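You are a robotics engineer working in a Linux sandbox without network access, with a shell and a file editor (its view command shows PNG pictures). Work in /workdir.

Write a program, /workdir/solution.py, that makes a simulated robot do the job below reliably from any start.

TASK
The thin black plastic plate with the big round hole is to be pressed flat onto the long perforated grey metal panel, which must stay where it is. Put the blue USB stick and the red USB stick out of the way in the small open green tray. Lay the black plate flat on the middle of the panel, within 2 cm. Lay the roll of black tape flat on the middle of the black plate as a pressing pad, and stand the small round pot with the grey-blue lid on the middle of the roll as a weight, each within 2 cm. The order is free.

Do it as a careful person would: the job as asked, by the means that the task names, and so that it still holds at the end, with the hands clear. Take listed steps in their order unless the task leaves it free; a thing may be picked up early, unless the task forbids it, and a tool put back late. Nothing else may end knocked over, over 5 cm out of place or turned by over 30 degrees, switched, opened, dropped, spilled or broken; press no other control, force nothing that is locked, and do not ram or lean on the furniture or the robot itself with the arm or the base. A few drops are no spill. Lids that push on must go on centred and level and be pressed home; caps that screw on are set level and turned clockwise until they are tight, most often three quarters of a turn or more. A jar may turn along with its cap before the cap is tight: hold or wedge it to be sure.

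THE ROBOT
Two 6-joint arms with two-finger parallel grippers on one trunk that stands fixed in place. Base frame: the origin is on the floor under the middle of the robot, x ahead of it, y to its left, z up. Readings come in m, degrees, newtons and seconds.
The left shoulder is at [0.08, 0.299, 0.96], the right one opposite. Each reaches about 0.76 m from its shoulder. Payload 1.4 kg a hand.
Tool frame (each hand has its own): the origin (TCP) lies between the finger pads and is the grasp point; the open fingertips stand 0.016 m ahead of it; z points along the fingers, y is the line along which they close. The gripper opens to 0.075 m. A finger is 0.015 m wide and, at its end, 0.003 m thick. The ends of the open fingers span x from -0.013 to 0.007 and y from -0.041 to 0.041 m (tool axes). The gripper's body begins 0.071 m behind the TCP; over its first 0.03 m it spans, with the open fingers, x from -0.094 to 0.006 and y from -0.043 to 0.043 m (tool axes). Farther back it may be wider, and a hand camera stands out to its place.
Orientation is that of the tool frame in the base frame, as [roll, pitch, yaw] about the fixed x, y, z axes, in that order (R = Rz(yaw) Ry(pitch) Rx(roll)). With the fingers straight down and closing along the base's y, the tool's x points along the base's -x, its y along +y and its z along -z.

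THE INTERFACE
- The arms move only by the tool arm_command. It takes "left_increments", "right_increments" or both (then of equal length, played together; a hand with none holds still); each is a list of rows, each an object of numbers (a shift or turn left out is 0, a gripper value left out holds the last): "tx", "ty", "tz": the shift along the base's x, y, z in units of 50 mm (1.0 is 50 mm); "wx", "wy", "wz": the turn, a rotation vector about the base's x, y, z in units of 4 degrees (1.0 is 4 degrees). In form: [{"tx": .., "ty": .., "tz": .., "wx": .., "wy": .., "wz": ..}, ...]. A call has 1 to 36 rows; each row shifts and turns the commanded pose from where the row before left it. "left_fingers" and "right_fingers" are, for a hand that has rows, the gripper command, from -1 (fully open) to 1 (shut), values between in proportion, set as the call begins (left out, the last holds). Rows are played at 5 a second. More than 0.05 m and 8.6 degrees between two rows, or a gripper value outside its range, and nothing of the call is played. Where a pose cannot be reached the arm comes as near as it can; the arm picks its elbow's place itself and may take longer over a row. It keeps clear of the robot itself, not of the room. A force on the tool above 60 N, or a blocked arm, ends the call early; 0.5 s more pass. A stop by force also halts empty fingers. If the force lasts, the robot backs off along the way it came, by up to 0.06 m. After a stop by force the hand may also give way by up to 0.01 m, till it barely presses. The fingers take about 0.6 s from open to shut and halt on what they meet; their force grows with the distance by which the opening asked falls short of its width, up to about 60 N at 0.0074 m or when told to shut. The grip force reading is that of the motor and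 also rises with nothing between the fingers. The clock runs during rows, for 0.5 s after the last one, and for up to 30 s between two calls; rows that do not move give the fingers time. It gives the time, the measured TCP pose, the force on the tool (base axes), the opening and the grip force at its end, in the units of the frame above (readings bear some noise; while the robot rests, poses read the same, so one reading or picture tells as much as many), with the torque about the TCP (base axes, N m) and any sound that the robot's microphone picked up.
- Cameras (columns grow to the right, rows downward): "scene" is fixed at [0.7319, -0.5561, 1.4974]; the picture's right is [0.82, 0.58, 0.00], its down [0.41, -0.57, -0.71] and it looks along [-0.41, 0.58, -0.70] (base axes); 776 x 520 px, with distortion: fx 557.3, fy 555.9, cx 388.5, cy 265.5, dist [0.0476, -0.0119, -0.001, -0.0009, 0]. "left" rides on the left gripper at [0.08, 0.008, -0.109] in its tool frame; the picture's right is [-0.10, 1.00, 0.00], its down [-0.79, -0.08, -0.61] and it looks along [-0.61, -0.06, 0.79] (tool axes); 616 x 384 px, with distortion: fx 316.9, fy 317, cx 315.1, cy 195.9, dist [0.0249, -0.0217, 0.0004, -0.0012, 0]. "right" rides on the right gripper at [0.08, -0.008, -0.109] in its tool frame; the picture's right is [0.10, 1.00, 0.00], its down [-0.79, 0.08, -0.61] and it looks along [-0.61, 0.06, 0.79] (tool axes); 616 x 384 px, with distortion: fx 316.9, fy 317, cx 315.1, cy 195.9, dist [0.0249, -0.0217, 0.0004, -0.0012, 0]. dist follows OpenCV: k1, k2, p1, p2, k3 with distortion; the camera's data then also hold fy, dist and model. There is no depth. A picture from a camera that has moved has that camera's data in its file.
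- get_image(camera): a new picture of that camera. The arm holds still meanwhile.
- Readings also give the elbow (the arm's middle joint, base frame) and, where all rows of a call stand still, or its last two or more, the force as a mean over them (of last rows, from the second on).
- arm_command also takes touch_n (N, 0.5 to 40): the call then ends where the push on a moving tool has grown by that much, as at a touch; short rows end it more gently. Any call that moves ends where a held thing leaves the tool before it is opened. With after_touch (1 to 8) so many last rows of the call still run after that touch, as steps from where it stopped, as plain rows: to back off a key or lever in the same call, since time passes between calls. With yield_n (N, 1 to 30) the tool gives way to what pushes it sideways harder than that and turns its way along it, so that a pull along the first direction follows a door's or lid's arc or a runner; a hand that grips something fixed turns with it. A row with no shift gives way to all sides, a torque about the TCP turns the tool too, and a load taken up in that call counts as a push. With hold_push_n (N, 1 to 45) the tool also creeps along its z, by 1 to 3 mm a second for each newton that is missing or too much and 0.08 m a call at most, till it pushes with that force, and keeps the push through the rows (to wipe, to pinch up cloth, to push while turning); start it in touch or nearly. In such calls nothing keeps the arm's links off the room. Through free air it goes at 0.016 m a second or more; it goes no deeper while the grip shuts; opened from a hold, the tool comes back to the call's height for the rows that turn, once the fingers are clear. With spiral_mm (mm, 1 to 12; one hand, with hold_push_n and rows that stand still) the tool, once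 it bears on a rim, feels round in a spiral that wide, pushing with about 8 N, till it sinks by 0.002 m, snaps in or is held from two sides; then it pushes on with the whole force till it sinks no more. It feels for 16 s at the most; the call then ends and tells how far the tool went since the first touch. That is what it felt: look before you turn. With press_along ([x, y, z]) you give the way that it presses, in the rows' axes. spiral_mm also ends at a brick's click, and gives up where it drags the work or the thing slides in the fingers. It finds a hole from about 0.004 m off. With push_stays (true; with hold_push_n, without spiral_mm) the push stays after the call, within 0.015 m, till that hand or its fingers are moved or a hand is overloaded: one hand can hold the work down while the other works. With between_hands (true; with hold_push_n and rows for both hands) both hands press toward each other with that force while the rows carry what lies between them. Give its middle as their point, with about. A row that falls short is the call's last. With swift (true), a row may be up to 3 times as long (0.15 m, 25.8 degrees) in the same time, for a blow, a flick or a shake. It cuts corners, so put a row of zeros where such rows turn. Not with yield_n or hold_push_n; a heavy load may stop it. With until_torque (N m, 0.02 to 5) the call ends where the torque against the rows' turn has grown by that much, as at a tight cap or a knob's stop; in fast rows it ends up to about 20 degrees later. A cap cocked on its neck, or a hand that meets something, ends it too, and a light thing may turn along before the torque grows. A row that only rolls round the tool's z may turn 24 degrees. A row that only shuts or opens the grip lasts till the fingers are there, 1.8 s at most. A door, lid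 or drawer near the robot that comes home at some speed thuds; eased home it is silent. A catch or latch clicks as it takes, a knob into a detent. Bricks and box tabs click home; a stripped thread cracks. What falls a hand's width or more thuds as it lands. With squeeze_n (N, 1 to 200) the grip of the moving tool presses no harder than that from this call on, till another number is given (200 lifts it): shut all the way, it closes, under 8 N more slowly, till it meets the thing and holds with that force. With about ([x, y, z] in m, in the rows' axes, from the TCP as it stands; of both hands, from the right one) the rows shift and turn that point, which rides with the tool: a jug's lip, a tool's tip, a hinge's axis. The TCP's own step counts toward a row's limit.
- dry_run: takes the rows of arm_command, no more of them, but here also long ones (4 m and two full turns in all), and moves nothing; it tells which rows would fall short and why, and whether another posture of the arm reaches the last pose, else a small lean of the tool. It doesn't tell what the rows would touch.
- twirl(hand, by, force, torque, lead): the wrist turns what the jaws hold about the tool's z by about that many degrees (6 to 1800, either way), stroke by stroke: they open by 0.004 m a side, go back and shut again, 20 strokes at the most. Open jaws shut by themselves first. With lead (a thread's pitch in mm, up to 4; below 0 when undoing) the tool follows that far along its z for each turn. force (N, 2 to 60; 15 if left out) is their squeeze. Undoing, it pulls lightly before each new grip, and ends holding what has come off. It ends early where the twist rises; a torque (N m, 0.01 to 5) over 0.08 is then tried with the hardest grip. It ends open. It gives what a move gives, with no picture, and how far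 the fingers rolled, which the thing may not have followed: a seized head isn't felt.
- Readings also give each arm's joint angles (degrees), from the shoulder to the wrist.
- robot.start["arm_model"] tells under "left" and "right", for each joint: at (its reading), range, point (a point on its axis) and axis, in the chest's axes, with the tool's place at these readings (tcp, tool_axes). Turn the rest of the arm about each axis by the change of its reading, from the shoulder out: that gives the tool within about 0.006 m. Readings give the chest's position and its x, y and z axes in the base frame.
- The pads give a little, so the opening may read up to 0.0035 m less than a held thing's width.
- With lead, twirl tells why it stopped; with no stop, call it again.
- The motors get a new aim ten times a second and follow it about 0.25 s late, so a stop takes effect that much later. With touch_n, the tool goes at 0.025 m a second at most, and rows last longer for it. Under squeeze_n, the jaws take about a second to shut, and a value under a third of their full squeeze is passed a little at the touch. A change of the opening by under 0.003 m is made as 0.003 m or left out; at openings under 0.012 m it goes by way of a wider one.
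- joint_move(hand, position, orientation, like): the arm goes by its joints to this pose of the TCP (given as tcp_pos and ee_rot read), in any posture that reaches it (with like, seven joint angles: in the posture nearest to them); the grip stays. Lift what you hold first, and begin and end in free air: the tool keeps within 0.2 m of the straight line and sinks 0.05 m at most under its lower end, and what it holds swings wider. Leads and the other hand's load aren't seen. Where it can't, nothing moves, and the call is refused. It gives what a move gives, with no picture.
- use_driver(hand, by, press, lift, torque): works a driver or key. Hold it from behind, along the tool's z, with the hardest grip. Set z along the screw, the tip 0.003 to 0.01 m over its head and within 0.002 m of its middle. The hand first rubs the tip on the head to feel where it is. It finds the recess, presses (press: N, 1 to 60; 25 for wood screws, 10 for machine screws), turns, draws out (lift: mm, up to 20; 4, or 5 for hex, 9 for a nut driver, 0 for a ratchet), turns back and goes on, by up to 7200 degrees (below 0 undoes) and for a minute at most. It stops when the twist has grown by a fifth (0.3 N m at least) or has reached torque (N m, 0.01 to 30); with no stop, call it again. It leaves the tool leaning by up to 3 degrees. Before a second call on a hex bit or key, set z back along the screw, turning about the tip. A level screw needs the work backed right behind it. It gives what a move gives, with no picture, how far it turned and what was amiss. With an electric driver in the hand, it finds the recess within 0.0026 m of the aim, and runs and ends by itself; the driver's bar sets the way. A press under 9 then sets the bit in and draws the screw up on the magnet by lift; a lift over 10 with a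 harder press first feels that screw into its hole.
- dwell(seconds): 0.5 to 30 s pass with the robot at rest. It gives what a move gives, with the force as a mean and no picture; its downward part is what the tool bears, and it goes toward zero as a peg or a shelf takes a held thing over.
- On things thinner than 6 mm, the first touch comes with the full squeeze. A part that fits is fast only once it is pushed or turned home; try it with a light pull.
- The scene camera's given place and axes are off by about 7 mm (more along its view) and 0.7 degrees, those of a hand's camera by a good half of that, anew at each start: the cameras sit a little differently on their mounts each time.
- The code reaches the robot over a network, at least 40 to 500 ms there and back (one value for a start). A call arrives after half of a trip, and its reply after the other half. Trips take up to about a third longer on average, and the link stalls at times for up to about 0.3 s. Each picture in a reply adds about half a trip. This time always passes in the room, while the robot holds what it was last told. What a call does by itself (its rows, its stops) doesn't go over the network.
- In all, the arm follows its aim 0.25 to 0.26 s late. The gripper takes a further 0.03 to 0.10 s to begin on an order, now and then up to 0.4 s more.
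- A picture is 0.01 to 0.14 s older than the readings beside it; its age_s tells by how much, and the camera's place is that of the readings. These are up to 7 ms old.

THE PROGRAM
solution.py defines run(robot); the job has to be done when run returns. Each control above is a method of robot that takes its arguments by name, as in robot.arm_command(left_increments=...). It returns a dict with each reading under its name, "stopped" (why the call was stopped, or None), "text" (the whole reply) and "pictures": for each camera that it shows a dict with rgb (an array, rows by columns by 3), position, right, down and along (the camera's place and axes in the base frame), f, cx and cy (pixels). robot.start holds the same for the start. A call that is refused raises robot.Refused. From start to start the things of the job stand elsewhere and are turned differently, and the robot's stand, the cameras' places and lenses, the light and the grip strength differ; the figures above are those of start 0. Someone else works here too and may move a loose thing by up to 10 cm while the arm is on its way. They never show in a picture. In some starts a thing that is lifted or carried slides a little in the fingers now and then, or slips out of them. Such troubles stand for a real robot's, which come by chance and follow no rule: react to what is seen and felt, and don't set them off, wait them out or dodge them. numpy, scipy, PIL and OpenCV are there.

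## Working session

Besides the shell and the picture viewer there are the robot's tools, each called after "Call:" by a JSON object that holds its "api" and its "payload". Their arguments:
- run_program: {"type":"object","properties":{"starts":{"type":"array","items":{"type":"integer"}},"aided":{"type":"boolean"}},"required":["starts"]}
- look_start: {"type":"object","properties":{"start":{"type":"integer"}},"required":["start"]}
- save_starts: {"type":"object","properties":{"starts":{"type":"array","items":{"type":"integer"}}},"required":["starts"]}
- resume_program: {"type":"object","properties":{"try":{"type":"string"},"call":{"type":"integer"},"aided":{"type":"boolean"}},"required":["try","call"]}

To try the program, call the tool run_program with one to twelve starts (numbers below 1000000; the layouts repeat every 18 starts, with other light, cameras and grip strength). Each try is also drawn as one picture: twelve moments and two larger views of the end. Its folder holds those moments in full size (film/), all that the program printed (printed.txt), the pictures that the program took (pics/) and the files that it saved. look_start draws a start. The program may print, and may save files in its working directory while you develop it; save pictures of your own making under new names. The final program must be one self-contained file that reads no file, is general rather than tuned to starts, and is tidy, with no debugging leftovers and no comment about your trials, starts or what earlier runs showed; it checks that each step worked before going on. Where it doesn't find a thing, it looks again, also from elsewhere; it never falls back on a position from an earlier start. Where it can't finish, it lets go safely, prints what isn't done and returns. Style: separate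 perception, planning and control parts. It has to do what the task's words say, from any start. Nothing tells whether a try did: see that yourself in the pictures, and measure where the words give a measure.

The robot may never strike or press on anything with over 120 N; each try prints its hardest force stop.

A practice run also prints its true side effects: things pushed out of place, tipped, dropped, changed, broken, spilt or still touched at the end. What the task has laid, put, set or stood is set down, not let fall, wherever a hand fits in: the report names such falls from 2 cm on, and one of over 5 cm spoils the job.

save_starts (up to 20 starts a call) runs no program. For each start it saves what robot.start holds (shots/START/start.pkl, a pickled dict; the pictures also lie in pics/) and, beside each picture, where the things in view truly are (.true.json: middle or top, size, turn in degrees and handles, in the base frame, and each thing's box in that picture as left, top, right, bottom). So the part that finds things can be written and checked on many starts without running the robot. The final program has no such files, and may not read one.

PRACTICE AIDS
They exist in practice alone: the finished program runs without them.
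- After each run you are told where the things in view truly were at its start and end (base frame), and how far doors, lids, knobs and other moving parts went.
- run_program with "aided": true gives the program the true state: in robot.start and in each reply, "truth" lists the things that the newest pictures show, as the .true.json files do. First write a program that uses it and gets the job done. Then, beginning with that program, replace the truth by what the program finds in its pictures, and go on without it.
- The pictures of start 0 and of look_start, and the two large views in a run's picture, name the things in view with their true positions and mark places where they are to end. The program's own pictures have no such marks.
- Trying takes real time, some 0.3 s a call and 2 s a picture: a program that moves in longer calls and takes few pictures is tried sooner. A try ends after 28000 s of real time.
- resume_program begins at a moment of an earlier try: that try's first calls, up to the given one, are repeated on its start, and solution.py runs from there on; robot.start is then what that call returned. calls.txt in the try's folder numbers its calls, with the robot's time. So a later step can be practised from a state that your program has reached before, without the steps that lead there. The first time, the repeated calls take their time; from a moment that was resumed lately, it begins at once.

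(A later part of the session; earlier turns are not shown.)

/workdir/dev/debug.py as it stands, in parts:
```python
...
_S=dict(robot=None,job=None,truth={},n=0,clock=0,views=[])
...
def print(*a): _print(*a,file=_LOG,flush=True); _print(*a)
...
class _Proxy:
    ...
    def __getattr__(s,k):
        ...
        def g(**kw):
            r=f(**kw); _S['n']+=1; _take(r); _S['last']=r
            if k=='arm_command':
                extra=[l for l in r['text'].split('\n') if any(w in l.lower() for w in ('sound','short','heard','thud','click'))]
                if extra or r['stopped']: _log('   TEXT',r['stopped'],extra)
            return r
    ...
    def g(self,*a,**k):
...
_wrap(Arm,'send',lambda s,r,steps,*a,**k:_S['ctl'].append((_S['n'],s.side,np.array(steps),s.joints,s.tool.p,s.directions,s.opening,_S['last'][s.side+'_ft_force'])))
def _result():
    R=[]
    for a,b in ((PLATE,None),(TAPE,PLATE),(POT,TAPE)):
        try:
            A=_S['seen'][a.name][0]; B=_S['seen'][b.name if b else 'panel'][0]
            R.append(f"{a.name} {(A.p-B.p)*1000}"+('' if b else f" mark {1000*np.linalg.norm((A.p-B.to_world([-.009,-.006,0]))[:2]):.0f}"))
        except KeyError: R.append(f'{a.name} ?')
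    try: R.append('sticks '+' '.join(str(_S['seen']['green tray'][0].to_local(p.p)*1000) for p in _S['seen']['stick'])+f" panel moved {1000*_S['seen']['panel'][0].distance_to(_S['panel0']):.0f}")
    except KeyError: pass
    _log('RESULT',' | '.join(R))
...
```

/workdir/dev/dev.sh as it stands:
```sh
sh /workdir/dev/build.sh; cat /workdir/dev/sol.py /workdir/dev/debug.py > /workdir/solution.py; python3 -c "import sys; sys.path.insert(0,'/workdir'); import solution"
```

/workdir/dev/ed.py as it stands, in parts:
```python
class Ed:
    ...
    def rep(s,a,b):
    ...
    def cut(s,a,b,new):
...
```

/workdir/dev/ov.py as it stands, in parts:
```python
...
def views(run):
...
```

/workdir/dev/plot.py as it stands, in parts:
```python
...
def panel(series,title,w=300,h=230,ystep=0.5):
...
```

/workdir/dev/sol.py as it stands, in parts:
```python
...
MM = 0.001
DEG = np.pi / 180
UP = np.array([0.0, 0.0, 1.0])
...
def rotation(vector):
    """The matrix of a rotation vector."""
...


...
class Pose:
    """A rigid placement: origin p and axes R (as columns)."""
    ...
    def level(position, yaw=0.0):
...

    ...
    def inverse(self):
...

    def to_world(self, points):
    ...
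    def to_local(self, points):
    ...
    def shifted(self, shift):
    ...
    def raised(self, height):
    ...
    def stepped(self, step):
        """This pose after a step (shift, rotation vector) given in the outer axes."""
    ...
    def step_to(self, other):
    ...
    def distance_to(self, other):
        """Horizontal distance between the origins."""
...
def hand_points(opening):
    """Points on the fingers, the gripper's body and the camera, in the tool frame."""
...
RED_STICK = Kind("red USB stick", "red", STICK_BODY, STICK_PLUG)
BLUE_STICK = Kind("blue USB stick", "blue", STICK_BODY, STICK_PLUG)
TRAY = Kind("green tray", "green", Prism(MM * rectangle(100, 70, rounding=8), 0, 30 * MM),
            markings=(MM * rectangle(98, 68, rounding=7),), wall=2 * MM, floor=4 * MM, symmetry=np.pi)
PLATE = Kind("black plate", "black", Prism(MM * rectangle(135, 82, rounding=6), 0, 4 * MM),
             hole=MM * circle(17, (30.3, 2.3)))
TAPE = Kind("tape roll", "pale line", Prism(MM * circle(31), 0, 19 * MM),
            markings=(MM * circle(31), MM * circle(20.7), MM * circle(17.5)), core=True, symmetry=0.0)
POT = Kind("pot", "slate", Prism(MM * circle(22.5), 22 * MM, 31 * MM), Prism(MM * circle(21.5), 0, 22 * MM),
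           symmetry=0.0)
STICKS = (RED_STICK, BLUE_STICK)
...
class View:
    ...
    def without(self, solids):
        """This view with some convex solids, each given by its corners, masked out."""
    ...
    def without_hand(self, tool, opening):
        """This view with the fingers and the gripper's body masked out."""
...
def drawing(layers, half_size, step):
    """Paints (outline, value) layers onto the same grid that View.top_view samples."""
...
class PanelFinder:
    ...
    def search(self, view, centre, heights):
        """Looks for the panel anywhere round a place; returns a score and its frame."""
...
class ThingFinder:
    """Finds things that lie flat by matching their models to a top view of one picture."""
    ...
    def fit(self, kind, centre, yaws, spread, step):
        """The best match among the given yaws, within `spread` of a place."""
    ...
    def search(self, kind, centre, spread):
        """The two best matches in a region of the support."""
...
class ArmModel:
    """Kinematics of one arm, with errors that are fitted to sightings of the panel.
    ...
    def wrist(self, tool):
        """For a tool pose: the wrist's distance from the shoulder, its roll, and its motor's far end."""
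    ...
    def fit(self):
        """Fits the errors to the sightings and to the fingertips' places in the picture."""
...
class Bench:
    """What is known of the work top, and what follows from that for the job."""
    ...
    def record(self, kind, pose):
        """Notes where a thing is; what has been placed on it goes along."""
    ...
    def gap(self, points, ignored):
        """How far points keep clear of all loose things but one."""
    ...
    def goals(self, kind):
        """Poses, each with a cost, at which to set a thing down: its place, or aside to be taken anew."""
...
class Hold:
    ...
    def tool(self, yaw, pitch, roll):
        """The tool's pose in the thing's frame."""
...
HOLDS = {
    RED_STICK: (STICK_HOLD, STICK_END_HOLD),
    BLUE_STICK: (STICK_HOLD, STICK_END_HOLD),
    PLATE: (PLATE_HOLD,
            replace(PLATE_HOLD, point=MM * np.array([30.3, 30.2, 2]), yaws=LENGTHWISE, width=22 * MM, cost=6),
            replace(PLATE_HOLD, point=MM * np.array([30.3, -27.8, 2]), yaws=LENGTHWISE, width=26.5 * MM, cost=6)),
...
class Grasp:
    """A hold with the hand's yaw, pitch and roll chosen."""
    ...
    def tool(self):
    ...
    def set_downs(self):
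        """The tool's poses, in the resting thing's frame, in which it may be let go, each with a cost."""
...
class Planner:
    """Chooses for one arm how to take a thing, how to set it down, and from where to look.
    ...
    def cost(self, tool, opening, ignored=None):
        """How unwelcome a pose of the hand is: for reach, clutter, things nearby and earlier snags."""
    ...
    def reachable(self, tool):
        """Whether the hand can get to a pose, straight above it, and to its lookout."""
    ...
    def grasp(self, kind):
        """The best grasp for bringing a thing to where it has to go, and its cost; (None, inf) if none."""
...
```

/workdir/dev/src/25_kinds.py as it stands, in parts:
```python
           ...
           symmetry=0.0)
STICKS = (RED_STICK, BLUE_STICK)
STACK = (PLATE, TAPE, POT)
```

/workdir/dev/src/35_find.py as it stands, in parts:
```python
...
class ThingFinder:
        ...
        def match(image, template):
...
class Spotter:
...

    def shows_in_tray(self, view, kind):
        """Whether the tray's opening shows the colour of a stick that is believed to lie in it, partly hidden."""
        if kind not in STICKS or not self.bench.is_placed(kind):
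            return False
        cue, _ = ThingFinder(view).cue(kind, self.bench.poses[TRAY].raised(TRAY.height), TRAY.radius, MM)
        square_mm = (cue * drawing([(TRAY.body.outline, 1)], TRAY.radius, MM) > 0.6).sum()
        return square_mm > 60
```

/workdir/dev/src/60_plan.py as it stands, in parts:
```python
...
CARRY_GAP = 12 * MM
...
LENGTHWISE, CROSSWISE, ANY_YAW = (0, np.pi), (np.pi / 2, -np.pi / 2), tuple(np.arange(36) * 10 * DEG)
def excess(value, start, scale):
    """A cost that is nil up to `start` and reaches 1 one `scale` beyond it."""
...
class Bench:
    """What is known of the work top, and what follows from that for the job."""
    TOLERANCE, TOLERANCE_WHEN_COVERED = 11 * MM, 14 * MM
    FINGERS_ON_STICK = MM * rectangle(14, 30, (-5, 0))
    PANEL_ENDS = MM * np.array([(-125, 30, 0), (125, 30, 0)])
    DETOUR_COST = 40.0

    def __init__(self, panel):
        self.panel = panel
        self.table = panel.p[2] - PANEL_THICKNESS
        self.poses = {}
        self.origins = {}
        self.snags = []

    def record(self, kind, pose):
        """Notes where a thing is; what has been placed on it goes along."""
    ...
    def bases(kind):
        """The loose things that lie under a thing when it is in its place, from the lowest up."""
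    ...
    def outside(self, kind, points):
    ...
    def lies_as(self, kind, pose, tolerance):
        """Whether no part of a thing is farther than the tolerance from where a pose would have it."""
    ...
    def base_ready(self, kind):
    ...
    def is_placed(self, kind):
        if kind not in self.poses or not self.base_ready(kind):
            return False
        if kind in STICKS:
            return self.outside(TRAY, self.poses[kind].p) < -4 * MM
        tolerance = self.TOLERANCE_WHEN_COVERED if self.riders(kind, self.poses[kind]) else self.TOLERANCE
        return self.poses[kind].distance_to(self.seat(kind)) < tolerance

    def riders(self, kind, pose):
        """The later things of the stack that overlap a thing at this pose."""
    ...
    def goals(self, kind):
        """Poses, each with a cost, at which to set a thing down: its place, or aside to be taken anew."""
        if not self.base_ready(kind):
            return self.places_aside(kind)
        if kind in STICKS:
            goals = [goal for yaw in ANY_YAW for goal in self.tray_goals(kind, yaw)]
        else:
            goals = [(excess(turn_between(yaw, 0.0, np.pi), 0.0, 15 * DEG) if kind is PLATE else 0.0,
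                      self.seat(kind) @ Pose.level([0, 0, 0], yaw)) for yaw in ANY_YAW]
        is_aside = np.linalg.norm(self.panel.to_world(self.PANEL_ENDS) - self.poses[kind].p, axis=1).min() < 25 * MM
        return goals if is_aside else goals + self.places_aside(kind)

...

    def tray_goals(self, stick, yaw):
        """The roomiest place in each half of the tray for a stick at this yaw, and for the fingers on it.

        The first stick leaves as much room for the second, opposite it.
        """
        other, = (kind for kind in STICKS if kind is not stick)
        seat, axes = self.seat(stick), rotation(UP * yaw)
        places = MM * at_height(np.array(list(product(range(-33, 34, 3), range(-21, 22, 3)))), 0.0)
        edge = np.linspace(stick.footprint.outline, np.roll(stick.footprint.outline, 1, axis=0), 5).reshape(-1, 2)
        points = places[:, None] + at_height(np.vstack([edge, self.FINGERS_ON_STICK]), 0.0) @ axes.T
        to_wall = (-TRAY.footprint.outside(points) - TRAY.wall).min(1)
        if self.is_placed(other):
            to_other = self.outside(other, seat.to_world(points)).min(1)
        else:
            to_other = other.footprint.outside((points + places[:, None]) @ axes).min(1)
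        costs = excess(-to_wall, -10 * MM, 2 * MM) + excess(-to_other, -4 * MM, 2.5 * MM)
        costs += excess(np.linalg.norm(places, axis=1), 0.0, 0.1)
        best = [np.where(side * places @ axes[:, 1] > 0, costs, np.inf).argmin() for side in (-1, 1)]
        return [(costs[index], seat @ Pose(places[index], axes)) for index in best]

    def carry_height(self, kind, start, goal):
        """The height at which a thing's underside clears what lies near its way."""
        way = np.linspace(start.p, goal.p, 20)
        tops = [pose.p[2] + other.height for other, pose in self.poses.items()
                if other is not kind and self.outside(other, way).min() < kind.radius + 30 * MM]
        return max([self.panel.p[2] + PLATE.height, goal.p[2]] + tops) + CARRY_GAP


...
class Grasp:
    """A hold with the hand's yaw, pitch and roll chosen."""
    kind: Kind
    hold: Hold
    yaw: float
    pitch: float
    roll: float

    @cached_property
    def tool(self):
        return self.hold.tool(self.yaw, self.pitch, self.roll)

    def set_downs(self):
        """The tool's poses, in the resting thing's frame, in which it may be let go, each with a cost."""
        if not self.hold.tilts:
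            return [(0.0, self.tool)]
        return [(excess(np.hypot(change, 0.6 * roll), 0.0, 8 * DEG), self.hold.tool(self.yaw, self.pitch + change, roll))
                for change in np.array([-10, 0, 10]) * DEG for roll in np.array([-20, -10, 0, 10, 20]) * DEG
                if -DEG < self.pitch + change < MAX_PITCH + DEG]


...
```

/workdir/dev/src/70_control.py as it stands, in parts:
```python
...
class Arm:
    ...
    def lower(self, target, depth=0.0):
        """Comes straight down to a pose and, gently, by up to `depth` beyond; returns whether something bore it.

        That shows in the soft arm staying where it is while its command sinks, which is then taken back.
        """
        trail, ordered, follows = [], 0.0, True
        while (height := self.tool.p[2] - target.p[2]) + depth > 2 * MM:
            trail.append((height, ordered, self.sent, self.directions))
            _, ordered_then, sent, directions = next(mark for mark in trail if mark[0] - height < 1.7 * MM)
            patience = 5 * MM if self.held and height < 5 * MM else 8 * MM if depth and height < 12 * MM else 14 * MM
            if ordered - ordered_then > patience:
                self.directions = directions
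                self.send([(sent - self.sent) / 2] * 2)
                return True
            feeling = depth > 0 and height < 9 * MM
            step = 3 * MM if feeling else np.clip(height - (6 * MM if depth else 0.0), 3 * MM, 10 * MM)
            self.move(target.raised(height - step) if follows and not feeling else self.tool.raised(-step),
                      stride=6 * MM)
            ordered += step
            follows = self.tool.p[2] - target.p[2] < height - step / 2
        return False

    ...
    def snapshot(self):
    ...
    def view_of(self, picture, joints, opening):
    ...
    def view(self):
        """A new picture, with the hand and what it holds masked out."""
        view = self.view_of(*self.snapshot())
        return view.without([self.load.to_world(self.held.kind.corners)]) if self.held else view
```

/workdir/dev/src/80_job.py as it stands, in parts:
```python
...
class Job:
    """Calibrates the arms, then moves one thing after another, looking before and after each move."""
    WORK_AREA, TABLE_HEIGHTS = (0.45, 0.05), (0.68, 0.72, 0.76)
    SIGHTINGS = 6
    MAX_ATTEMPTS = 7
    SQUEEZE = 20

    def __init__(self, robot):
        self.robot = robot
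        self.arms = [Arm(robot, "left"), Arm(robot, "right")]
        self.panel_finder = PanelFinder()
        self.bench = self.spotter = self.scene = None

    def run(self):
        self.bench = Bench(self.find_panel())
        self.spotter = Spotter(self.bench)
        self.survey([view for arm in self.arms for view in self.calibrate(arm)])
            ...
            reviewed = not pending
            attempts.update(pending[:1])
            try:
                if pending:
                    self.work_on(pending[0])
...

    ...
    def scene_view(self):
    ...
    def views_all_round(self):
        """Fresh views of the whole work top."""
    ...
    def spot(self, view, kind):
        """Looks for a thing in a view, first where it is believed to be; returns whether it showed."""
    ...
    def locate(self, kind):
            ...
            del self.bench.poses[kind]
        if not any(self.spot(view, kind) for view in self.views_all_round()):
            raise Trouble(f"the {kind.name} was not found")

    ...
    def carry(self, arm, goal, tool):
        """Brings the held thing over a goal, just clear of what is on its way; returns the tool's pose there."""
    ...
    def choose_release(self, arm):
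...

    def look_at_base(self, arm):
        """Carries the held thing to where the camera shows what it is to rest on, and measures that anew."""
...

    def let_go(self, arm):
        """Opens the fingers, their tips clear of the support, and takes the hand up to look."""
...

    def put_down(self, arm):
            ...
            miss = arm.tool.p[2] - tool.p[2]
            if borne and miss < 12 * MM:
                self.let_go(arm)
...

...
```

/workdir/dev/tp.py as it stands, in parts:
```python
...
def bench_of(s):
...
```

View /tmp/a.png

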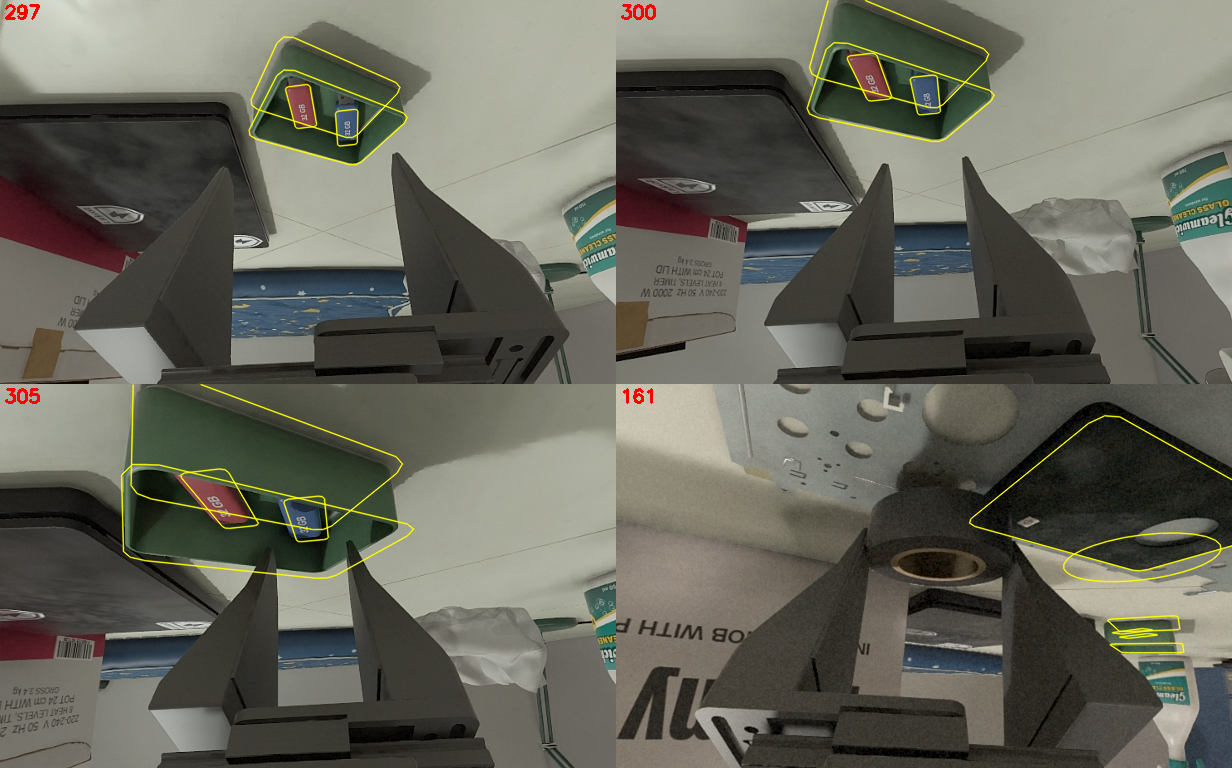

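```bash
cd /workdir/dev; cat ov.py; sed -i 's/^\(\s*\)rgb=cv2.imread(F\[n\])/\1if n not in F: continue\n\1rgb=cv2.imread(F[n])/' ov.py; python3 ov.py 017_start39 2 174 183 196 268 && echo ok
```

```text
from sol import *
import sys,pickle,glob,lib
KN={k.name:k for k in (TRAY,*STICKS,*STACK)}
def views(run):
    d=f'/workdir/runs/{run}'; V={}
    ctl={r[0] for r in pickle.load(open(d+'/ctl.pkl','rb'))}; files=sorted(f for f in glob.glob(d+'/pics/*.png') if '/000_' not in f)
    F=dict(zip([n for n in range(1,max(ctl)+5) if n not in ctl],files))
    for n,side,(K,D,p,R,free,table),P,pan in pickle.load(open(d+'/views.pkl','rb')):
        rgb=cv2.imread(F[n])[...,::-1].copy()
        V[n]=(View(rgb,K,D,Pose(p,R),np.unpackbits(free)[:rgb.shape[0]*rgb.shape[1]].reshape(rgb.shape[:2]).astype(np.float32),table),{KN[k]:Pose(*v) for k,v in P.items()},pan and Pose(*pan))
    return V
def draw(v,P):
    im=cv2.resize((255*(v.rgb/255)**0.7).astype(np.uint8),None,fx=1,fy=1)
    for k,pose in P.items():
        for h in (k.body.bottom,k.body.top)[int(k is not TRAY):]:
            pts=pose.to_world(at_height(k.body.outline,h))
            if v.pose.to_local(pts)[:,2].min()>0.02: cv2.polylines(im,[(v.project(pts)*16).astype(np.int32)],True,(255,255,0),1,cv2.LINE_AA,4)
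    return im
if __name__=='__main__':
    V=views(sys.argv[1]); ns=sorted(V); ims=[]
    for n in map(int,sys.argv[3:]):
        nxt=[m for m in ns if m>n]; im=draw(V[n][0],V[nxt[0] if nxt else n][1]); cv2.putText(im,str(n),(4,18),0,0.6,(255,0,0),2); ims.append(im)
    lib.save('/tmp/a.png',lib.grid(ims,int(sys.argv[2])))
ok
```

View /tmp/a.png

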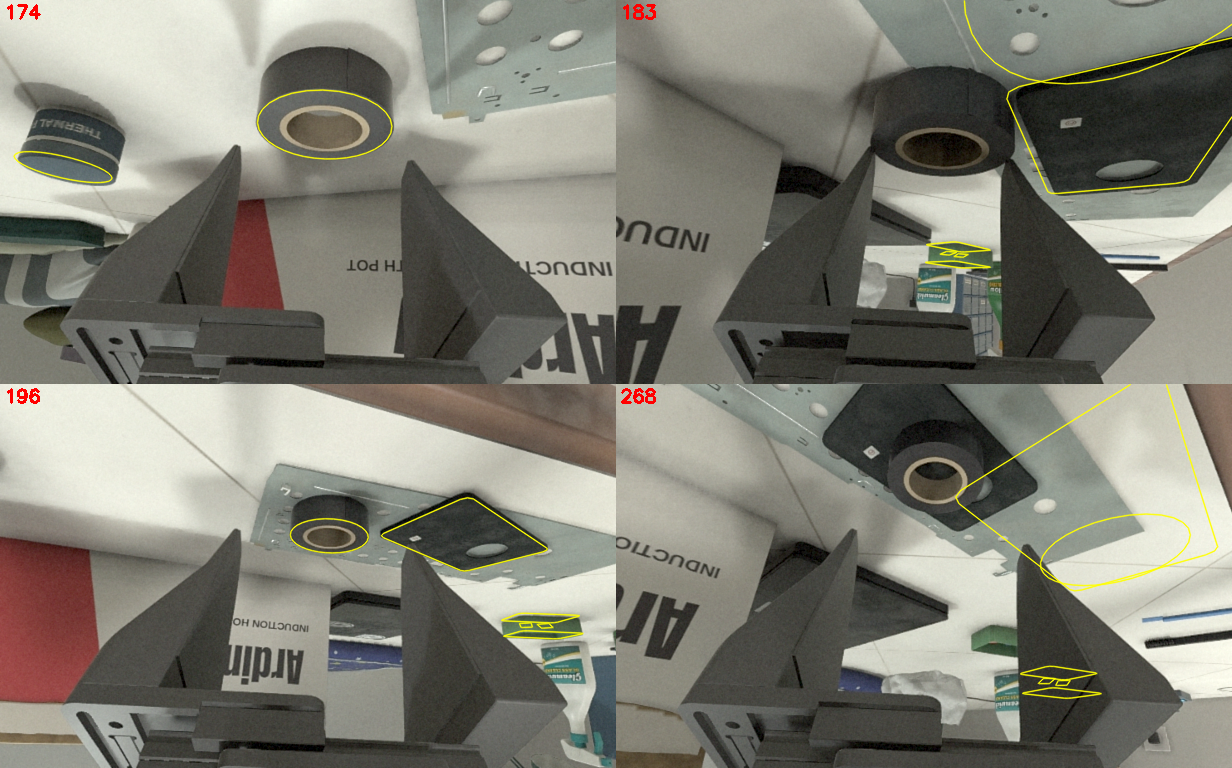

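```bash
cd /workdir/dev; python3 - <<'EOF'
s=open('debug.py').read()
s=s.replace("r=f(**kw); _S['n']+=1;","r=f(**kw); _S['n']+=1; k=='get_image' and _S.setdefault('pics',[]).append(_S['n']);")
s=s.replace("        _result()\n","        _pickle.dump(_S.get('pics'),open('picn.pkl','wb'))\n        _result()\n")
open('debug.py','w').write(s)
s=open('ov.py').read()
s=s.replace("    for n,side,(K","    import os,re\n    stops={int(l[1:4]) for l in open(d+'/log.txt') if 'TEXT stopped' in l}\n    F=dict(zip(pickle.load(open(d+'/picn.pkl','rb')) if os.path.exists(d+'/picn.pkl') else [n for n in range(1,max(ctl)+5) if n not in ctl|stops],files))\n    for n,side,(K")
open('ov.py','w').write(s)
EOF
cat > /tmp/s.py <<'EOF'
import sys; sys.path.insert(0,'/workdir/dev')
from ov import *
import re
np.set_printoptions(precision=2,suppress=True,linewidth=200)
start=pickle.load(open('/workdir/shots/0/start.pkl','rb'))
for d in sorted(glob.glob('/workdir/runs/01[47]_*')):
    run=d.split('/')[-1]; V=views(run); L=open(d+'/log.txt').read().split('\n'); out=[]
    C={c[0]:c for c in pickle.load(open(d+'/ctl.pkl','rb'))}
    for k,l in enumerate(L):
        if 'GRASP' in l: g=l
        if 'release' in l and 'grip' in L[k-1] and ('tape' in g or 'pot' in g):
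            nx=[x for x in L[k+1:k+3] if 'confirm' in x]
            if not nx: continue
            n=int(nx[0][1:4]); kind=TAPE if 'tape' in g else POT; side='left' if 'left' in g else 'right'
            v=V[n][0]; m=ArmModel(start,side); tool=v.pose@m.given_mount.inverse(); tool=Pose(C[n-1][4],tool.R)
            gr=Grasp(kind,HOLDS[kind][0],0.0,float(re.search(r'pitch (\d+)',g).group(1))*DEG,0.0)
            load=tool@gr.tool.inverse(); v=replace(v,free=np.ones_like(v.free)).without_hand(tool,C[n-1][6])
            f=ThingFinder(v); ds=np.arange(-6,kind.height/MM-3,2)
            F=[f.fit(kind,load.p-UP*x*MM,[0.0],4*MM,MM) for x in ds]; i=np.argmax([x.score for x in F])
            out.append(f"{kind.name[:4]} drop {ds[i]:3.0f} col {F[i].colour:.2f} edge {F[i].edges:.2f} vis {F[i].visible:.2f} at0 {F[3].score:.2f}")
    print(run[9:],' | '.join(out))
EOF
python3 /tmp/s.py; cat tp.py
```

```text
16 tape drop   0 col 0.94 edge 0.93 vis 0.70 at0 0.94 | pot drop  -2 col 0.73 edge 0.56 vis 0.35 at0 0.34
17 tape drop  -2 col 0.89 edge 0.86 vis 0.68 at0 0.74 | pot drop  10 col 0.63 edge 0.36 vis 0.55 at0 0.40
19 tape drop  -2 col 0.91 edge 1.04 vis 0.68 at0 0.43 | pot drop  -2 col 0.56 edge 0.55 vis 0.37 at0 0.42
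20 tape drop   2 col 0.83 edge 0.84 vis 0.71 at0 0.72 | pot drop   0 col 0.47 edge 0.53 vis 0.35 at0 0.50
21 tape drop  -2 col 0.89 edge 0.94 vis 0.68 at0 0.74 | pot drop   4 col 0.64 edge 0.42 vis 0.42 at0 0.42 | tape drop   0 col 0.91 edge 0.86 vis 0.73 at0 0.89 | pot drop  -2 col 0.73 edge 0.75 vis 0.45 at0 0.73
22 tape drop  -2 col 0.89 edge 0.83 vis 0.68 at0 0.76 | pot drop  10 col 0.49 edge 0.39 vis 0.62 at0 0.39
23 tape drop  -2 col 0.88 edge 0.86 vis 0.68 at0 0.38 | pot drop  -2 col 0.17 edge 0.47 vis 0.37 at0 0.31
24 tape drop  -4 col 0.85 edge 0.86 vis 0.65 at0 0.19 | pot drop   6 col 0.74 edge 0.31 vis 0.50 at0 0.45
25 tape drop   0 col 0.89 edge 0.93 vis 0.67 at0 0.91 | pot drop   2 col 0.43 edge 0.59 vis 0.38 at0 0.45
26 tape drop   2 col 0.95 edge 0.91 vis 0.71 at0 0.78 | pot drop   8 col 0.57 edge 0.37 vis 0.56 at0 0.35
27 tape drop   0 col 0.92 edge 0.90 vis 0.72 at0 0.91 | pot drop   0 col 0.68 edge 0.61 vis 0.39 at0 0.65
28 tape drop   0 col 0.92 edge 0.92 vis 0.69 at0 0.92 | pot drop   0 col 0.65 edge 0.58 vis 0.36 at0 0.62
30 tape drop   0 col 0.91 edge 0.93 vis 0.70 at0 0.92 | pot drop   2 col 0.47 edge 0.67 vis 0.42 at0 0.44
31 tape drop  -2 col 0.89 edge 0.95 vis 0.69 at0 0.83 | pot drop   0 col 0.68 edge 0.60 vis 0.41 at0 0.64
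32 tape drop   2 col 0.87 edge 0.88 vis 0.72 at0 0.88 | pot drop   0 col 0.45 edge 0.50 vis 0.37 at0 0.48
33 tape drop   0 col 0.93 edge 0.93 vis 0.71 at0 0.93 | pot drop  -2 col 0.59 edge 0.40 vis 0.35 at0 0.40
34 tape drop   0 col 0.90 edge 0.92 vis 0.70 at0 0.91 | pot drop   2 col 0.61 edge 0.64 vis 0.43 at0 0.52
35 tape drop  -2 col 0.85 edge 0.85 vis 0.68 at0 0.60 | pot drop  10 col 0.72 edge 0.36 vis 0.55 at0 0.46
36 tape drop   0 col 0.87 edge 0.90 vis 0.72 at0 0.89 | pot drop   0 col 0.53 edge 0.62 vis 0.36 at0 0.58
37 tape drop   0 col 0.95 edge 0.88 vis 0.71 at0 0.91 | pot drop  -2 col 0.63 edge 0.56 vis 0.40 at0 0.50
38 tape drop   0 col 0.85 edge 0.92 vis 0.72 at0 0.88 | pot drop  -2 col 0.54 edge 0.58 vis 0.36 at0 0.23
39 tape drop  14 col 0.93 edge 0.97 vis 0.86 at0 0.03 | tape drop   0 col 0.95 edge 0.87 vis 0.71 at0 0.91 | pot drop  -2 col 0.39 edge 0.41 vis 0.34 at0 0.30
40 tape drop  -2 col 0.94 edge 0.92 vis 0.68 at0 0.33 | pot drop   0 col 0.67 edge 0.58 vis 0.37 at0 0.63
41 tape drop  -4 col 0.80 edge 0.81 vis 0.66 at0 0.10 | pot drop   0 col 0.58 edge 0.56 vis 0.38 at0 0.57
from sol import *
import lib,time,sys
np.set_printoptions(precision=0,suppress=True,linewidth=190)
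KK=dict(red=RED_STICK,blue=BLUE_STICK,tray=TRAY,plate=PLATE,tape=TAPE,pot=POT)
def bench_of(s):
    T=lib.truth(s%18); T2=lib.truth(s%18+18); dz=T['panel']['centre'][2]-T2['panel']['centre'][2]
    for k in T2: T.setdefault(k,T2[k])
    if 'tray' not in T: T['tray']=dict(centre=[0.6,0.42,0],yaw=20)
    p=T['panel']; b=Bench(Pose.level([*p['centre'][:2],p['foot_top_z'][1]],p['yaw']*DEG))
    for k,K in KK.items():
        c=np.array(T[k]['centre'],float); c[2]=b.support(K,c); b.record(K,Pose.level(c,T[k].get('yaw',0)*DEG if K.symmetry else 0))
    return b
def carton_gap(b,m,tool,op):
    _,_,motor=m.wrist(tool); P=b.panel.to_local(np.vstack([tool.to_world(hand_points(op)),motor]))
    return 1000*np.maximum.reduce([P[:,1]+0.15,P[:,0]-0.04,P[:,2]-0.185]).min()
def heading(t): return np.arctan2(-t.R[0,1],t.R[1,1])/DEG
if __name__=='__main__':
  for s in range(int(sys.argv[1]),18,2):
    st=lib.start(s); M={h:ArmModel(st,h) for h in ('left','right')}; b=bench_of(s); out=[]
    nv=[len(Planner(b,m).viewpoints(b.panel.p,(0.36,0.3,0.24))) for m in M.values()]
    while b.unplaced():
        K=b.first_to_move(b.unplaced()[0]); t0=time.time(); m=M['right' if K in (TAPE,POT) else 'left']; pl=Planner(b,m); g,c=pl.grasp(K)
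        if g is None: out.append(f'{K.name} FAILED'); b.poses[K]=b.goals(K)[-1][1]; continue
        c2,goal,tool=pl.release(g,b.goals(K)); pick=b.poses[K]@g.tool
        h=b.carry_height(K,b.poses[K],goal); ok=joint_path(m,m.solve(pick),[pick.raised(h-b.poses[K].p[2]),tool.raised(h-goal.p[2]),tool],0.025) is not None
        out.append(f"{K.name[:5]} c{c-c2:.1f}+{c2:.1f} y{heading(pick):.0f}>{heading(tool):.0f} w{g.hold.width*1000:.0f} p{g.pitch/DEG:.0f}>{np.arcsin(-tool.R[2,0])/DEG:.0f} r{g.roll/DEG:.0f}>{np.arcsin(tool.R[2,1])/DEG:.0f} s{m.wrist(pick)[0]:.2f}>{m.wrist(tool)[0]:.2f} cg{min(carton_gap(b,m,pick,0.04),carton_gap(b,m,tool,0.04)):.0f}"+(f" gap{1000*b.gap(tool.to_world(hand_points(0.0255)),K):.0f}/{1000*b.gap(goal.to_world(K.corners),K):.0f}" if K in STICKS else '')+('' if ok else ' NOPATH')+f' {time.time()-t0:.0f}s')
        b.poses[K]=goal
    print(s,nv,' | '.join(out[:int(sys.argv[2])]),flush=True)
```

```bash
cd /workdir/dev; cat > /tmp/s.py <<'EOF'
import sys; sys.path.insert(0,'/workdir/dev')
from tp import *
b=bench_of(12); m=ArmModel(lib.start(12),'left'); dz=0.712-b.panel.p[2]
b=Bench(Pose.level([0.456,0.011,0.712],84*DEG))
b.record(TRAY,Pose.level([.668,.3215,.710],23*DEG)); b.record(RED_STICK,Pose.level([.4496,.1605,.712],84*DEG)); b.record(BLUE_STICK,Pose.level([.535,.111,.712],84*DEG)); b.record(PLATE,Pose.level([.5336,.268,.710],84*DEG))
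m.errors[12:15]=[0,0,0]
for K in STICKS:
    pl=Planner(b,m); g,c=pl.grasp(K); print(g.yaw/DEG,g.pitch/DEG,c); R=[]
    for gc,goal in b.goals(K)[:72]:
        o=[(gc+tc+pl.cost(goal@t,0.0255,K),gc,tc,m.wrist(goal@t)[0]*1000,1000*b.gap((goal@t).to_world(hand_points(0.0255)),K),goal.yaw/DEG,*(1000*b.poses[TRAY].to_local(goal.p)[:2])) for tc,t in g.set_downs() if pl.cost(goal@t,0.0255,K)<200 and pl.reachable(goal@t)]
        if o: R.append(min(o))
    print(np.array(sorted(R)[:12])); b.record(RED_STICK,Pose.level([.6792,.3155,.714],-149*DEG))
EOF
python3 /tmp/s.py; grep calibrated ../runs/017_start30/log.txt; head -3 ../runs/017_start30/log.txt
```

```text
180.0 35.0 8.981595250224402
[[   8.    4.    2.  474.    9. -137.   12.   -9.]
 [   8.    6.    1.  477.    6. -177.  -12.   -9.]
 [   8.    4.    0.  480.    4.  153.  -18.   -0.]
 [   9.    5.    1.  494.    9.  153.   18.    0.]
 [   9.    4.    2.  478.    6. -147.   12.  -12.]
 [  10.    6.    1.  481.    5. -157.   -0.  -12.]
 [  10.    4.    1.  495.    5. -177.   12.    9.]
 [  10.    7.    0.  476.    5.  163.  -15.   -3.]
 [  10.    6.    2.  474.    9. -127.   12.   -6.]
 [  10.    7.    0.  473.    5.  173.  -15.   -6.]
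 [  10.    6.    1.  490.    7.  163.   15.    3.]
 [  11.    6.    2.  480.    8. -117.   15.   -3.]]
180.0 35.0 19.216862027735978
[[  11.    5.    1.  489.    3. -147.    9.   -9.]
 [  15.    8.    0.  475.    0. -157.  -12.   12.]
 [  16.   10.    1.  486.    2. -157.    6.   -9.]
 [  18.   11.    0.  470.   -0. -167.  -12.   12.]
 [  18.   12.    2.  471.    3. -137.    9.   -9.]
 [  18.    8.    2.  451.   -0. -147.   -9.    9.]
 [  20.   10.    2.  445.   -0. -137.  -12.    9.]
 [  24.   16.    1.  460.   -0.  153.  -18.   -0.]
 [  25.   16.    2.  444.    0. -127.  -15.    6.]
 [  25.   17.    0.  468.   -1. -177.  -12.   12.]
 [  26.   18.    0.  476.    0.  163.  -15.   -3.]
 [  26.   18.    1.  486.    1. -167.    3.   -9.]]
[ 13    42s] calibrated left 6 misfit [1.3 1.7 1.  0.8 1.4 0.3] tips [-0. -0.  0. -0.] off [ 0.2 -0.6 -0.1 -3.2  2.3  0.1] [ -8.5 -13.4  -8.5   1.4  -2.4  -3.6] [199.5 193.5 176.5]
[ 26    87s] calibrated right 6 misfit [1.2 1.6 1.9 1.7 0.8 0.9] tips [ 0.  -0.1 -0.2  0.1] off [ 1.5  0.2 -0.8  2.6  5.3 -1.8] [ 14.8  -6.  -10.7  -0.6  -1.7  -4.9] [187.  184.  176.5]
[  0     0s] panel (457.6,9.8,712.0 84)
[  0     0s] true panel (452.0,19.0,724.0 84)
[ 13    42s] calibrated left 6 misfit [1.3 1.7 1.  0.8 1.4 0.3] tips [-0. -0.  0. -0.] off [ 0.2 -0.6 -0.1 -3.2  2.3  0.1] [ -8.5 -13.4  -8.5   1.4  -2.4  -3.6] [199.5 193.5 176.5]
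```

```bash
cd /workdir/dev; cat > /tmp/s.py <<'EOF'
import glob,pickle,numpy as np
np.set_printoptions(precision=1,suppress=True,linewidth=200)
N=0
for f in sorted(glob.glob('/workdir/runs/01[3467]_*/ctl.pkl')):
    C=pickle.load(open(f,'rb')); prev={}; seqs=[[]]
    for n,side,steps,q,p,d,op,F in C:
        s=steps.sum(0)[:3]*1000
        if side in prev and s[2]<-2 and len(steps)<=4 and np.hypot(*s[:2])<12: seqs[-1].append((n,min(-s[2],10),(prev[side][2]-p[2])*1000))
        elif seqs[-1]: seqs.append([])
        prev[side]=p
    for s in seqs:
        s=np.array(s); N+=1
        for j in range(len(s)):
            hit=[i for i in range(j+1) if s[i:j+1,1].sum()>14 and s[i:j+1,2].sum()<0.3*s[i:j+1,1].sum()]
            if hit:
                if j<len(s)-1: print(f[14:25],s[j,0],s[:,1],s[:,2],j)
                break
print(N)
EOF
python3 /tmp/s.py
```

```text
013_start9/ 100.0 [ 2.8 10.   7.4 10.   3.   3.   3.   3.   3.   3. ] [ 1.7 11.   8.8  9.9  0.8  1.3  1.5 -0.1  0.5  0.2] 8
014_start17 101.0 [10.   7.1  2.2  2.3  2.3  2.3  2.3] [-1.8  5.6  2.8  2.1  0.   0.1  0.1] 1
014_start17 142.0 [9.3 3.  3.  3.  3. ] [0.5 3.  1.4 0.  0.1] 3
014_start21 56.0 [10.   5.2  9.9 10.  10.   9.4  3.   3.   3. ] [ 0.3  1.1 10.6  6.8  7.1 15.3  0.4  0.5  0.2] 1
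017_start34 93.0 [10.   2.7  2.7  2.7  2.7] [1.  4.  0.2 0.2 0.1] 3
017_start39 188.0 [10.   8.8  7.2  6.1  4.4  4.1] [1.4 1.6 1.2 1.6 0.3 0.4] 1
477
```

```bash
cd /workdir/dev; python3 - <<'EOF'
from ed import Ed
with Ed('src/35_find.py') as e:
    e.cut("    def shows_in_tray(self","",'''    def slide(self, view, kind, pose):
        """How far below the given pose a held thing hangs; nil unless that shows clearly."""
        finder = ThingFinder(view)
        found = max((finder.fit(kind, pose.p - UP * drop, [pose.yaw], 4 * MM, MM)
                     for drop in np.arange(-4 * MM, kind.height, 2 * MM)), key=lambda match: match.score)
        drop = pose.p[2] - found.pose.p[2]
        return drop if found.score > self.GOOD_SCORE and drop > 3 * MM else 0.0

    def shows_in_tray(self, view, kind):
        """Whether a stick that is believed to lie in the tray shows there in part, or is under the other one."""
        if kind not in STICKS or not self.bench.is_placed(kind):
            return False
        if self.bench.is_placed(OTHER_STICK[kind]) and self.bench.outside(OTHER_STICK[kind], self.bench.poses[kind].p) < 0:
            return True
        cue, _ = ThingFinder(view).cue(kind, self.bench.poses[TRAY].raised(TRAY.height), TRAY.radius, MM)
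        square_mm = (cue * drawing([(TRAY.body.outline, 1)], TRAY.radius, MM) > 0.6).sum()
        return square_mm > 60
''')
with Ed('src/25_kinds.py') as e:
    e.rep("STICKS = (RED_STICK, BLUE_STICK)\n","STICKS = (RED_STICK, BLUE_STICK)\nOTHER_STICK = {RED_STICK: BLUE_STICK, BLUE_STICK: RED_STICK}\n")
with Ed('src/60_plan.py') as e:
    e.cut('''    """What is known of the work top''',"    FINGERS_ON_STICK",'''    """What is known of the work top, and what follows from that for the job.

    The thing that is `in_work` is held to a closer tolerance than those that are done with.
    """
    CLOSE_TOLERANCE, TOLERANCE = 11 * MM, 14 * MM
''')
    e.rep("    PANEL_ENDS = MM * np.array([(-125, 30, 0), (125, 30, 0)])\n","")
    e.rep("        self.snags = []\n","        self.snags = []\n        self.in_work = None\n")
    e.rep("self.TOLERANCE_WHEN_COVERED if self.riders(kind, self.poses[kind]) else self.TOLERANCE","self.CLOSE_TOLERANCE if kind is self.in_work else self.TOLERANCE")
    e.cut("        is_aside = ","    def tray_goals",'''        is_aside = any(self.poses[kind].distance_to(place) < 25 * MM for _, place in self.clear_places(kind)[1:])
        return goals if is_aside else goals + self.places_aside(kind)

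    def clear_places(self, kind):
        """Shapes, with their poses, that hold no unknown clutter: where this thing lay, and where larger ones did."""
        owners = [kind] + [other for other in STACK if other.radius > kind.radius and other in self.origins]
        places = [(owner.footprint, self.origins[owner]) for owner in owners]
        return places + [(PLATE.footprint, self.seat(PLATE))] if kind in STICKS else places

    def places_aside(self, kind):
        goals = []
        for (shape, place), yaw in product(self.clear_places(kind), ANY_YAW[::2]):
            turn = Pose.level([0, 0, 0], yaw)
            corners = turn.to_world(kind.corners)
            if place.distance_to(self.poses[kind]) > 25 * MM or not self.base_ready(kind):
                goals.append((self.DETOUR_COST + excess(shape.outside(corners).max(), 10 * MM, 5 * MM)
                              + excess(-self.gap(place.to_world(corners), kind), -20 * MM, 3 * MM), place @ turn))
        return goals

''')
    e.rep('''        other, = (kind for kind in STICKS if kind is not stick)
        seat, axes = self.seat(stick), rotation(UP * yaw)
''','''        other, seat, axes = OTHER_STICK[stick], self.seat(stick), rotation(UP * yaw)
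''')
    e.rep("np.vstack([edge, self.FINGERS_ON_STICK])","np.vstack([edge, edge * [1, 0], self.FINGERS_ON_STICK])")
    e.rep("excess(-to_other, -4 * MM, 2.5 * MM)\n","excess(-to_other, -4 * MM, 2 * MM)\n")
    e.rep('''        """The height at which a thing's underside clears what lies near its way."""''','''        """The height at which a thing clears what lies near its way, and the flat things even if it slides down."""''')
    e.rep("        return max([self.panel.p[2] + PLATE.height, goal.p[2]] + tops) + CARRY_GAP","        flat = self.panel.p[2] + PLATE.height\n        return max(max([flat, goal.p[2]] + tops) + CARRY_GAP, flat + kind.height + 2 * MM)")
    e.rep('''    """A hold with the hand's yaw, pitch and roll chosen."""''','''    """A hold with the hand's yaw, pitch and roll chosen, and how far the thing has slid down in it."""''')
    e.rep("    roll: float\n","    roll: float\n    slide: float = 0.0\n")
    e.rep("self.hold.tool(self.yaw, self.pitch, self.roll)\n","self.hold.tool(self.yaw, self.pitch, self.roll).raised(self.slide)\n")
with Ed('src/70_control.py') as e:
    e.rep("""            _, ordered_then, sent, directions = next(mark for mark in trail if mark[0] - height < 1.7 * MM)
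""","""            give = 1.7 * MM + 0.3 * max(self.tool.distance_to(target) - 5 * MM, 0.0)
            _, ordered_then, sent, directions = next(mark for mark in trail if mark[0] - height < give)
""")
    e.rep("That shows in the soft arm staying where it is while its command sinks, which is then taken back.","That shows in the soft arm staying, or straying sideways, while its command sinks, which is then taken back.")
    e.cut('''        """A new picture, with the hand and what''',"",'''        """A new picture, with the hand masked out."""
        return self.view_of(*self.snapshot())
''')
with Ed('src/80_job.py') as e:
    e.rep("    MAX_ATTEMPTS = 7\n","    MAX_ATTEMPTS, EXACTING_ATTEMPTS, MAX_SEARCHES = 7, 4, 3\n")
    e.rep("        self.bench = self.spotter = self.scene = None\n","        self.bench = self.spotter = self.scene = None\n        self.searches = Counter()\n")
    e.rep("            attempts.update(pending[:1])\n","            attempts.update(pending[:1])\n            self.bench.in_work = pending[0] if pending and attempts[pending[0]] <= self.EXACTING_ATTEMPTS else None\n")
    e.rep("""        if not any(self.spot(view, kind) for view in self.views_all_round()):
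""","""        self.searches[kind] += 1
        if self.searches[kind] > self.MAX_SEARCHES or not any(self.spot(view, kind) for view in self.views_all_round()):
""")
    e.cut("    def look_at_base(self","    def let_go",'''    def look_past_load(self, arm):
        """Notes how far a round thing has slid down in the fingers; returns the view with the held thing masked out."""
        kind, view = arm.held.kind, arm.view()
        if not kind.symmetry:
            arm.held = replace(arm.held, slide=arm.held.slide + self.spotter.slide(view, kind, arm.load))
        return view.without([arm.load.to_world(kind.corners)])

    def look_at_base(self, arm):
        """Carries the held thing to where the camera shows what it is to rest on, and measures that anew."""
        kind = arm.held.kind
        goal, tool = self.choose_release(arm)
        sideways = tool.R[:, 1] * [1, 1, 0]
        offset = sideways * np.sign(sideways @ (arm.rest.p - goal.p)) * (0.0 if kind in STICKS else 85 * MM)
        self.carry(arm, goal.shifted(offset), tool.shifted(offset))
        base = self.bench.bases(kind)[-1]
        before = self.bench.poses[base]
        if not self.spot(self.look_past_load(arm), base):
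            self.spot(self.scene_view(), base)
        if base in STACK and self.bench.lies_as(base, before, 15 * MM):
            self.bench.record(base, before.stepped(before.step_to(self.bench.poses[base]) / 2))

''')
    e.rep("if borne and miss < 12 * MM:","if borne and miss < max(12 * MM, kind.height - arm.held.hold.tip_height - arm.held.slide):")
EOF
echo "_wrap(Spotter,'slide',lambda s,r,*a:r and _log(f'  SLIDE {r*1000:.0f}'))" > /tmp/x; sed -i "/^_S\['ctl'\]=\[\]/r /tmp/x" debug.py; sh dev.sh; (python3 tp.py 0 2 > /tmp/t0 & python3 tp.py 1 2 > /tmp/t1; wait); sort -n /tmp/t0 /tmp/t1 | sed 's/\[.*\] //; s/w18 //g'
```

```text
0 red U c1.6+5.6 y90>23 p25>25 r0>-9 s0.37>0.45 cg75 gap8/7 1s | blue  c9.6+8.8 y-90>47 p30>30 r0>0 s0.44>0.46 cg38 gap2/4 1s
1 red U c0.6+5.7 y-94>3 p20>20 r0>9 s0.35>0.47 cg92 gap7/6 1s | blue  c8.9+7.1 y-94>-20 p30>30 r0>0 s0.44>0.44 cg38 gap2/3 1s
2 red U c1.6+6.1 y85>6 p25>25 r0>-9 s0.40>0.45 cg73 gap6/6 1s | blue  c8.3+9.9 y-95>20 p20>30 r0>0 s0.47>0.46 cg35 gap0/5 1s
3 red U c1.3+8.6 y-91>-16 p35>35 r0>8 s0.36>0.48 cg129 gap3/6 1s | blue  c8.2+10.7 y-90>-16 p35>35 r0>8 s0.45>0.48 cg39 gap3/6 1s
4 red U c0.8+5.5 y-86>54 p25>25 r0>0 s0.37>0.46 cg91 gap6/6 1s | blue  c8.1+7.4 y-86>34 p30>30 r0>0 s0.46>0.46 cg38 gap2/3 1s
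5 red U c0.5+5.5 y-92>27 p15>15 r0>-10 s0.36>0.41 cg88 gap8/6 1s | blue  c7.9+7.9 y-91>50 p25>25 r0>0 s0.45>0.40 cg37 gap2/3 1s
6 red U c1.4+6.7 y-86>46 p30>30 r0>0 s0.40>0.47 cg111 gap5/6 1s | blue  c10.8+7.8 y-86>26 p35>35 r0>0 s0.49>0.47 cg37 gap1/3 1s
7 red U c1.1+6.9 y-87>1 p30>30 r0>9 s0.39>0.47 cg114 gap5/6 1s | blue  c10.2+9.2 y-87>-24 p35>35 r0>0 s0.48>0.49 cg37 gap1/3 1s
8 red U c2.2+7.6 y-87>24 p35>35 r0>0 s0.39>0.48 cg127 gap4/6 1s | blue  c11.6+10.9 y-87>4 p35>35 r0>0 s0.48>0.50 cg37 gap1/3 1s
9 red U c0.9+9.2 y-93>-22 p25>35 r0>8 s0.42>0.48 cg92 gap9/6 1s | blue  c13.3+7.9 y-92>-28 p35>35 r0>0 s0.50>0.47 cg38 gap4/6 1s
10 red U c0.6+5.3 y-84>45 p20>20 r0>0 s0.33>0.40 cg91 gap8/6 1s | blue  c8.5+6.9 y-84>25 p30>30 r0>0 s0.42>0.38 cg37 gap2/3 1s
11 red U c0.9+4.8 y-86>57 p20>20 r0>0 s0.32>0.42 cg84 gap8/6 1s | blue  c8.1+7.2 y-86>37 p30>30 r0>0 s0.41>0.40 cg38 gap2/3 1s
12 red U c1.2+7.9 y-96>-27 p35>35 r0>0 s0.37>0.48 cg128 gap4/6 1s | blue  c7.8+9.7 y-96>-1 p35>35 r0>8 s0.46>0.49 cg37 gap2/3 1s
13 red U c1.3+5.4 y-93>-12 p25>25 r0>0 s0.39>0.46 cg89 gap6/6 1s | blue  c10.9+7.0 y-93>8 p30>30 r0>0 s0.48>0.46 cg38 gap2/3 1s
14 red U c0.7+5.2 y-88>58 p20>20 r0>0 s0.33>0.46 cg84 gap8/6 1s | blue  c6.1+7.6 y-88>32 p35>35 r0>-8 s0.42>0.41 cg38 gap2/3 1s
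15 red U c0.5+5.3 y-87>-9 p20>20 r0>0 s0.33>0.42 cg93 gap8/6 1s | blue  c8.8+7.1 y-87>11 p30>30 r0>0 s0.42>0.39 cg37 gap2/3 1s
16 red U c0.5+5.5 y-85>49 p20>20 r0>-9 s0.33>0.42 cg94 gap7/6 1s | blue  c6.5+7.7 y-84>68 p25>25 r0>-9 s0.42>0.41 cg37 gap2/3 1s
17 red U c0.9+5.4 y-88>57 p20>20 r0>-9 s0.38>0.46 cg83 gap7/6 1s | blue  c8.9+7.2 y-88>77 p20>20 r0>-9 s0.48>0.45 cg35 gap3/3 1s
```

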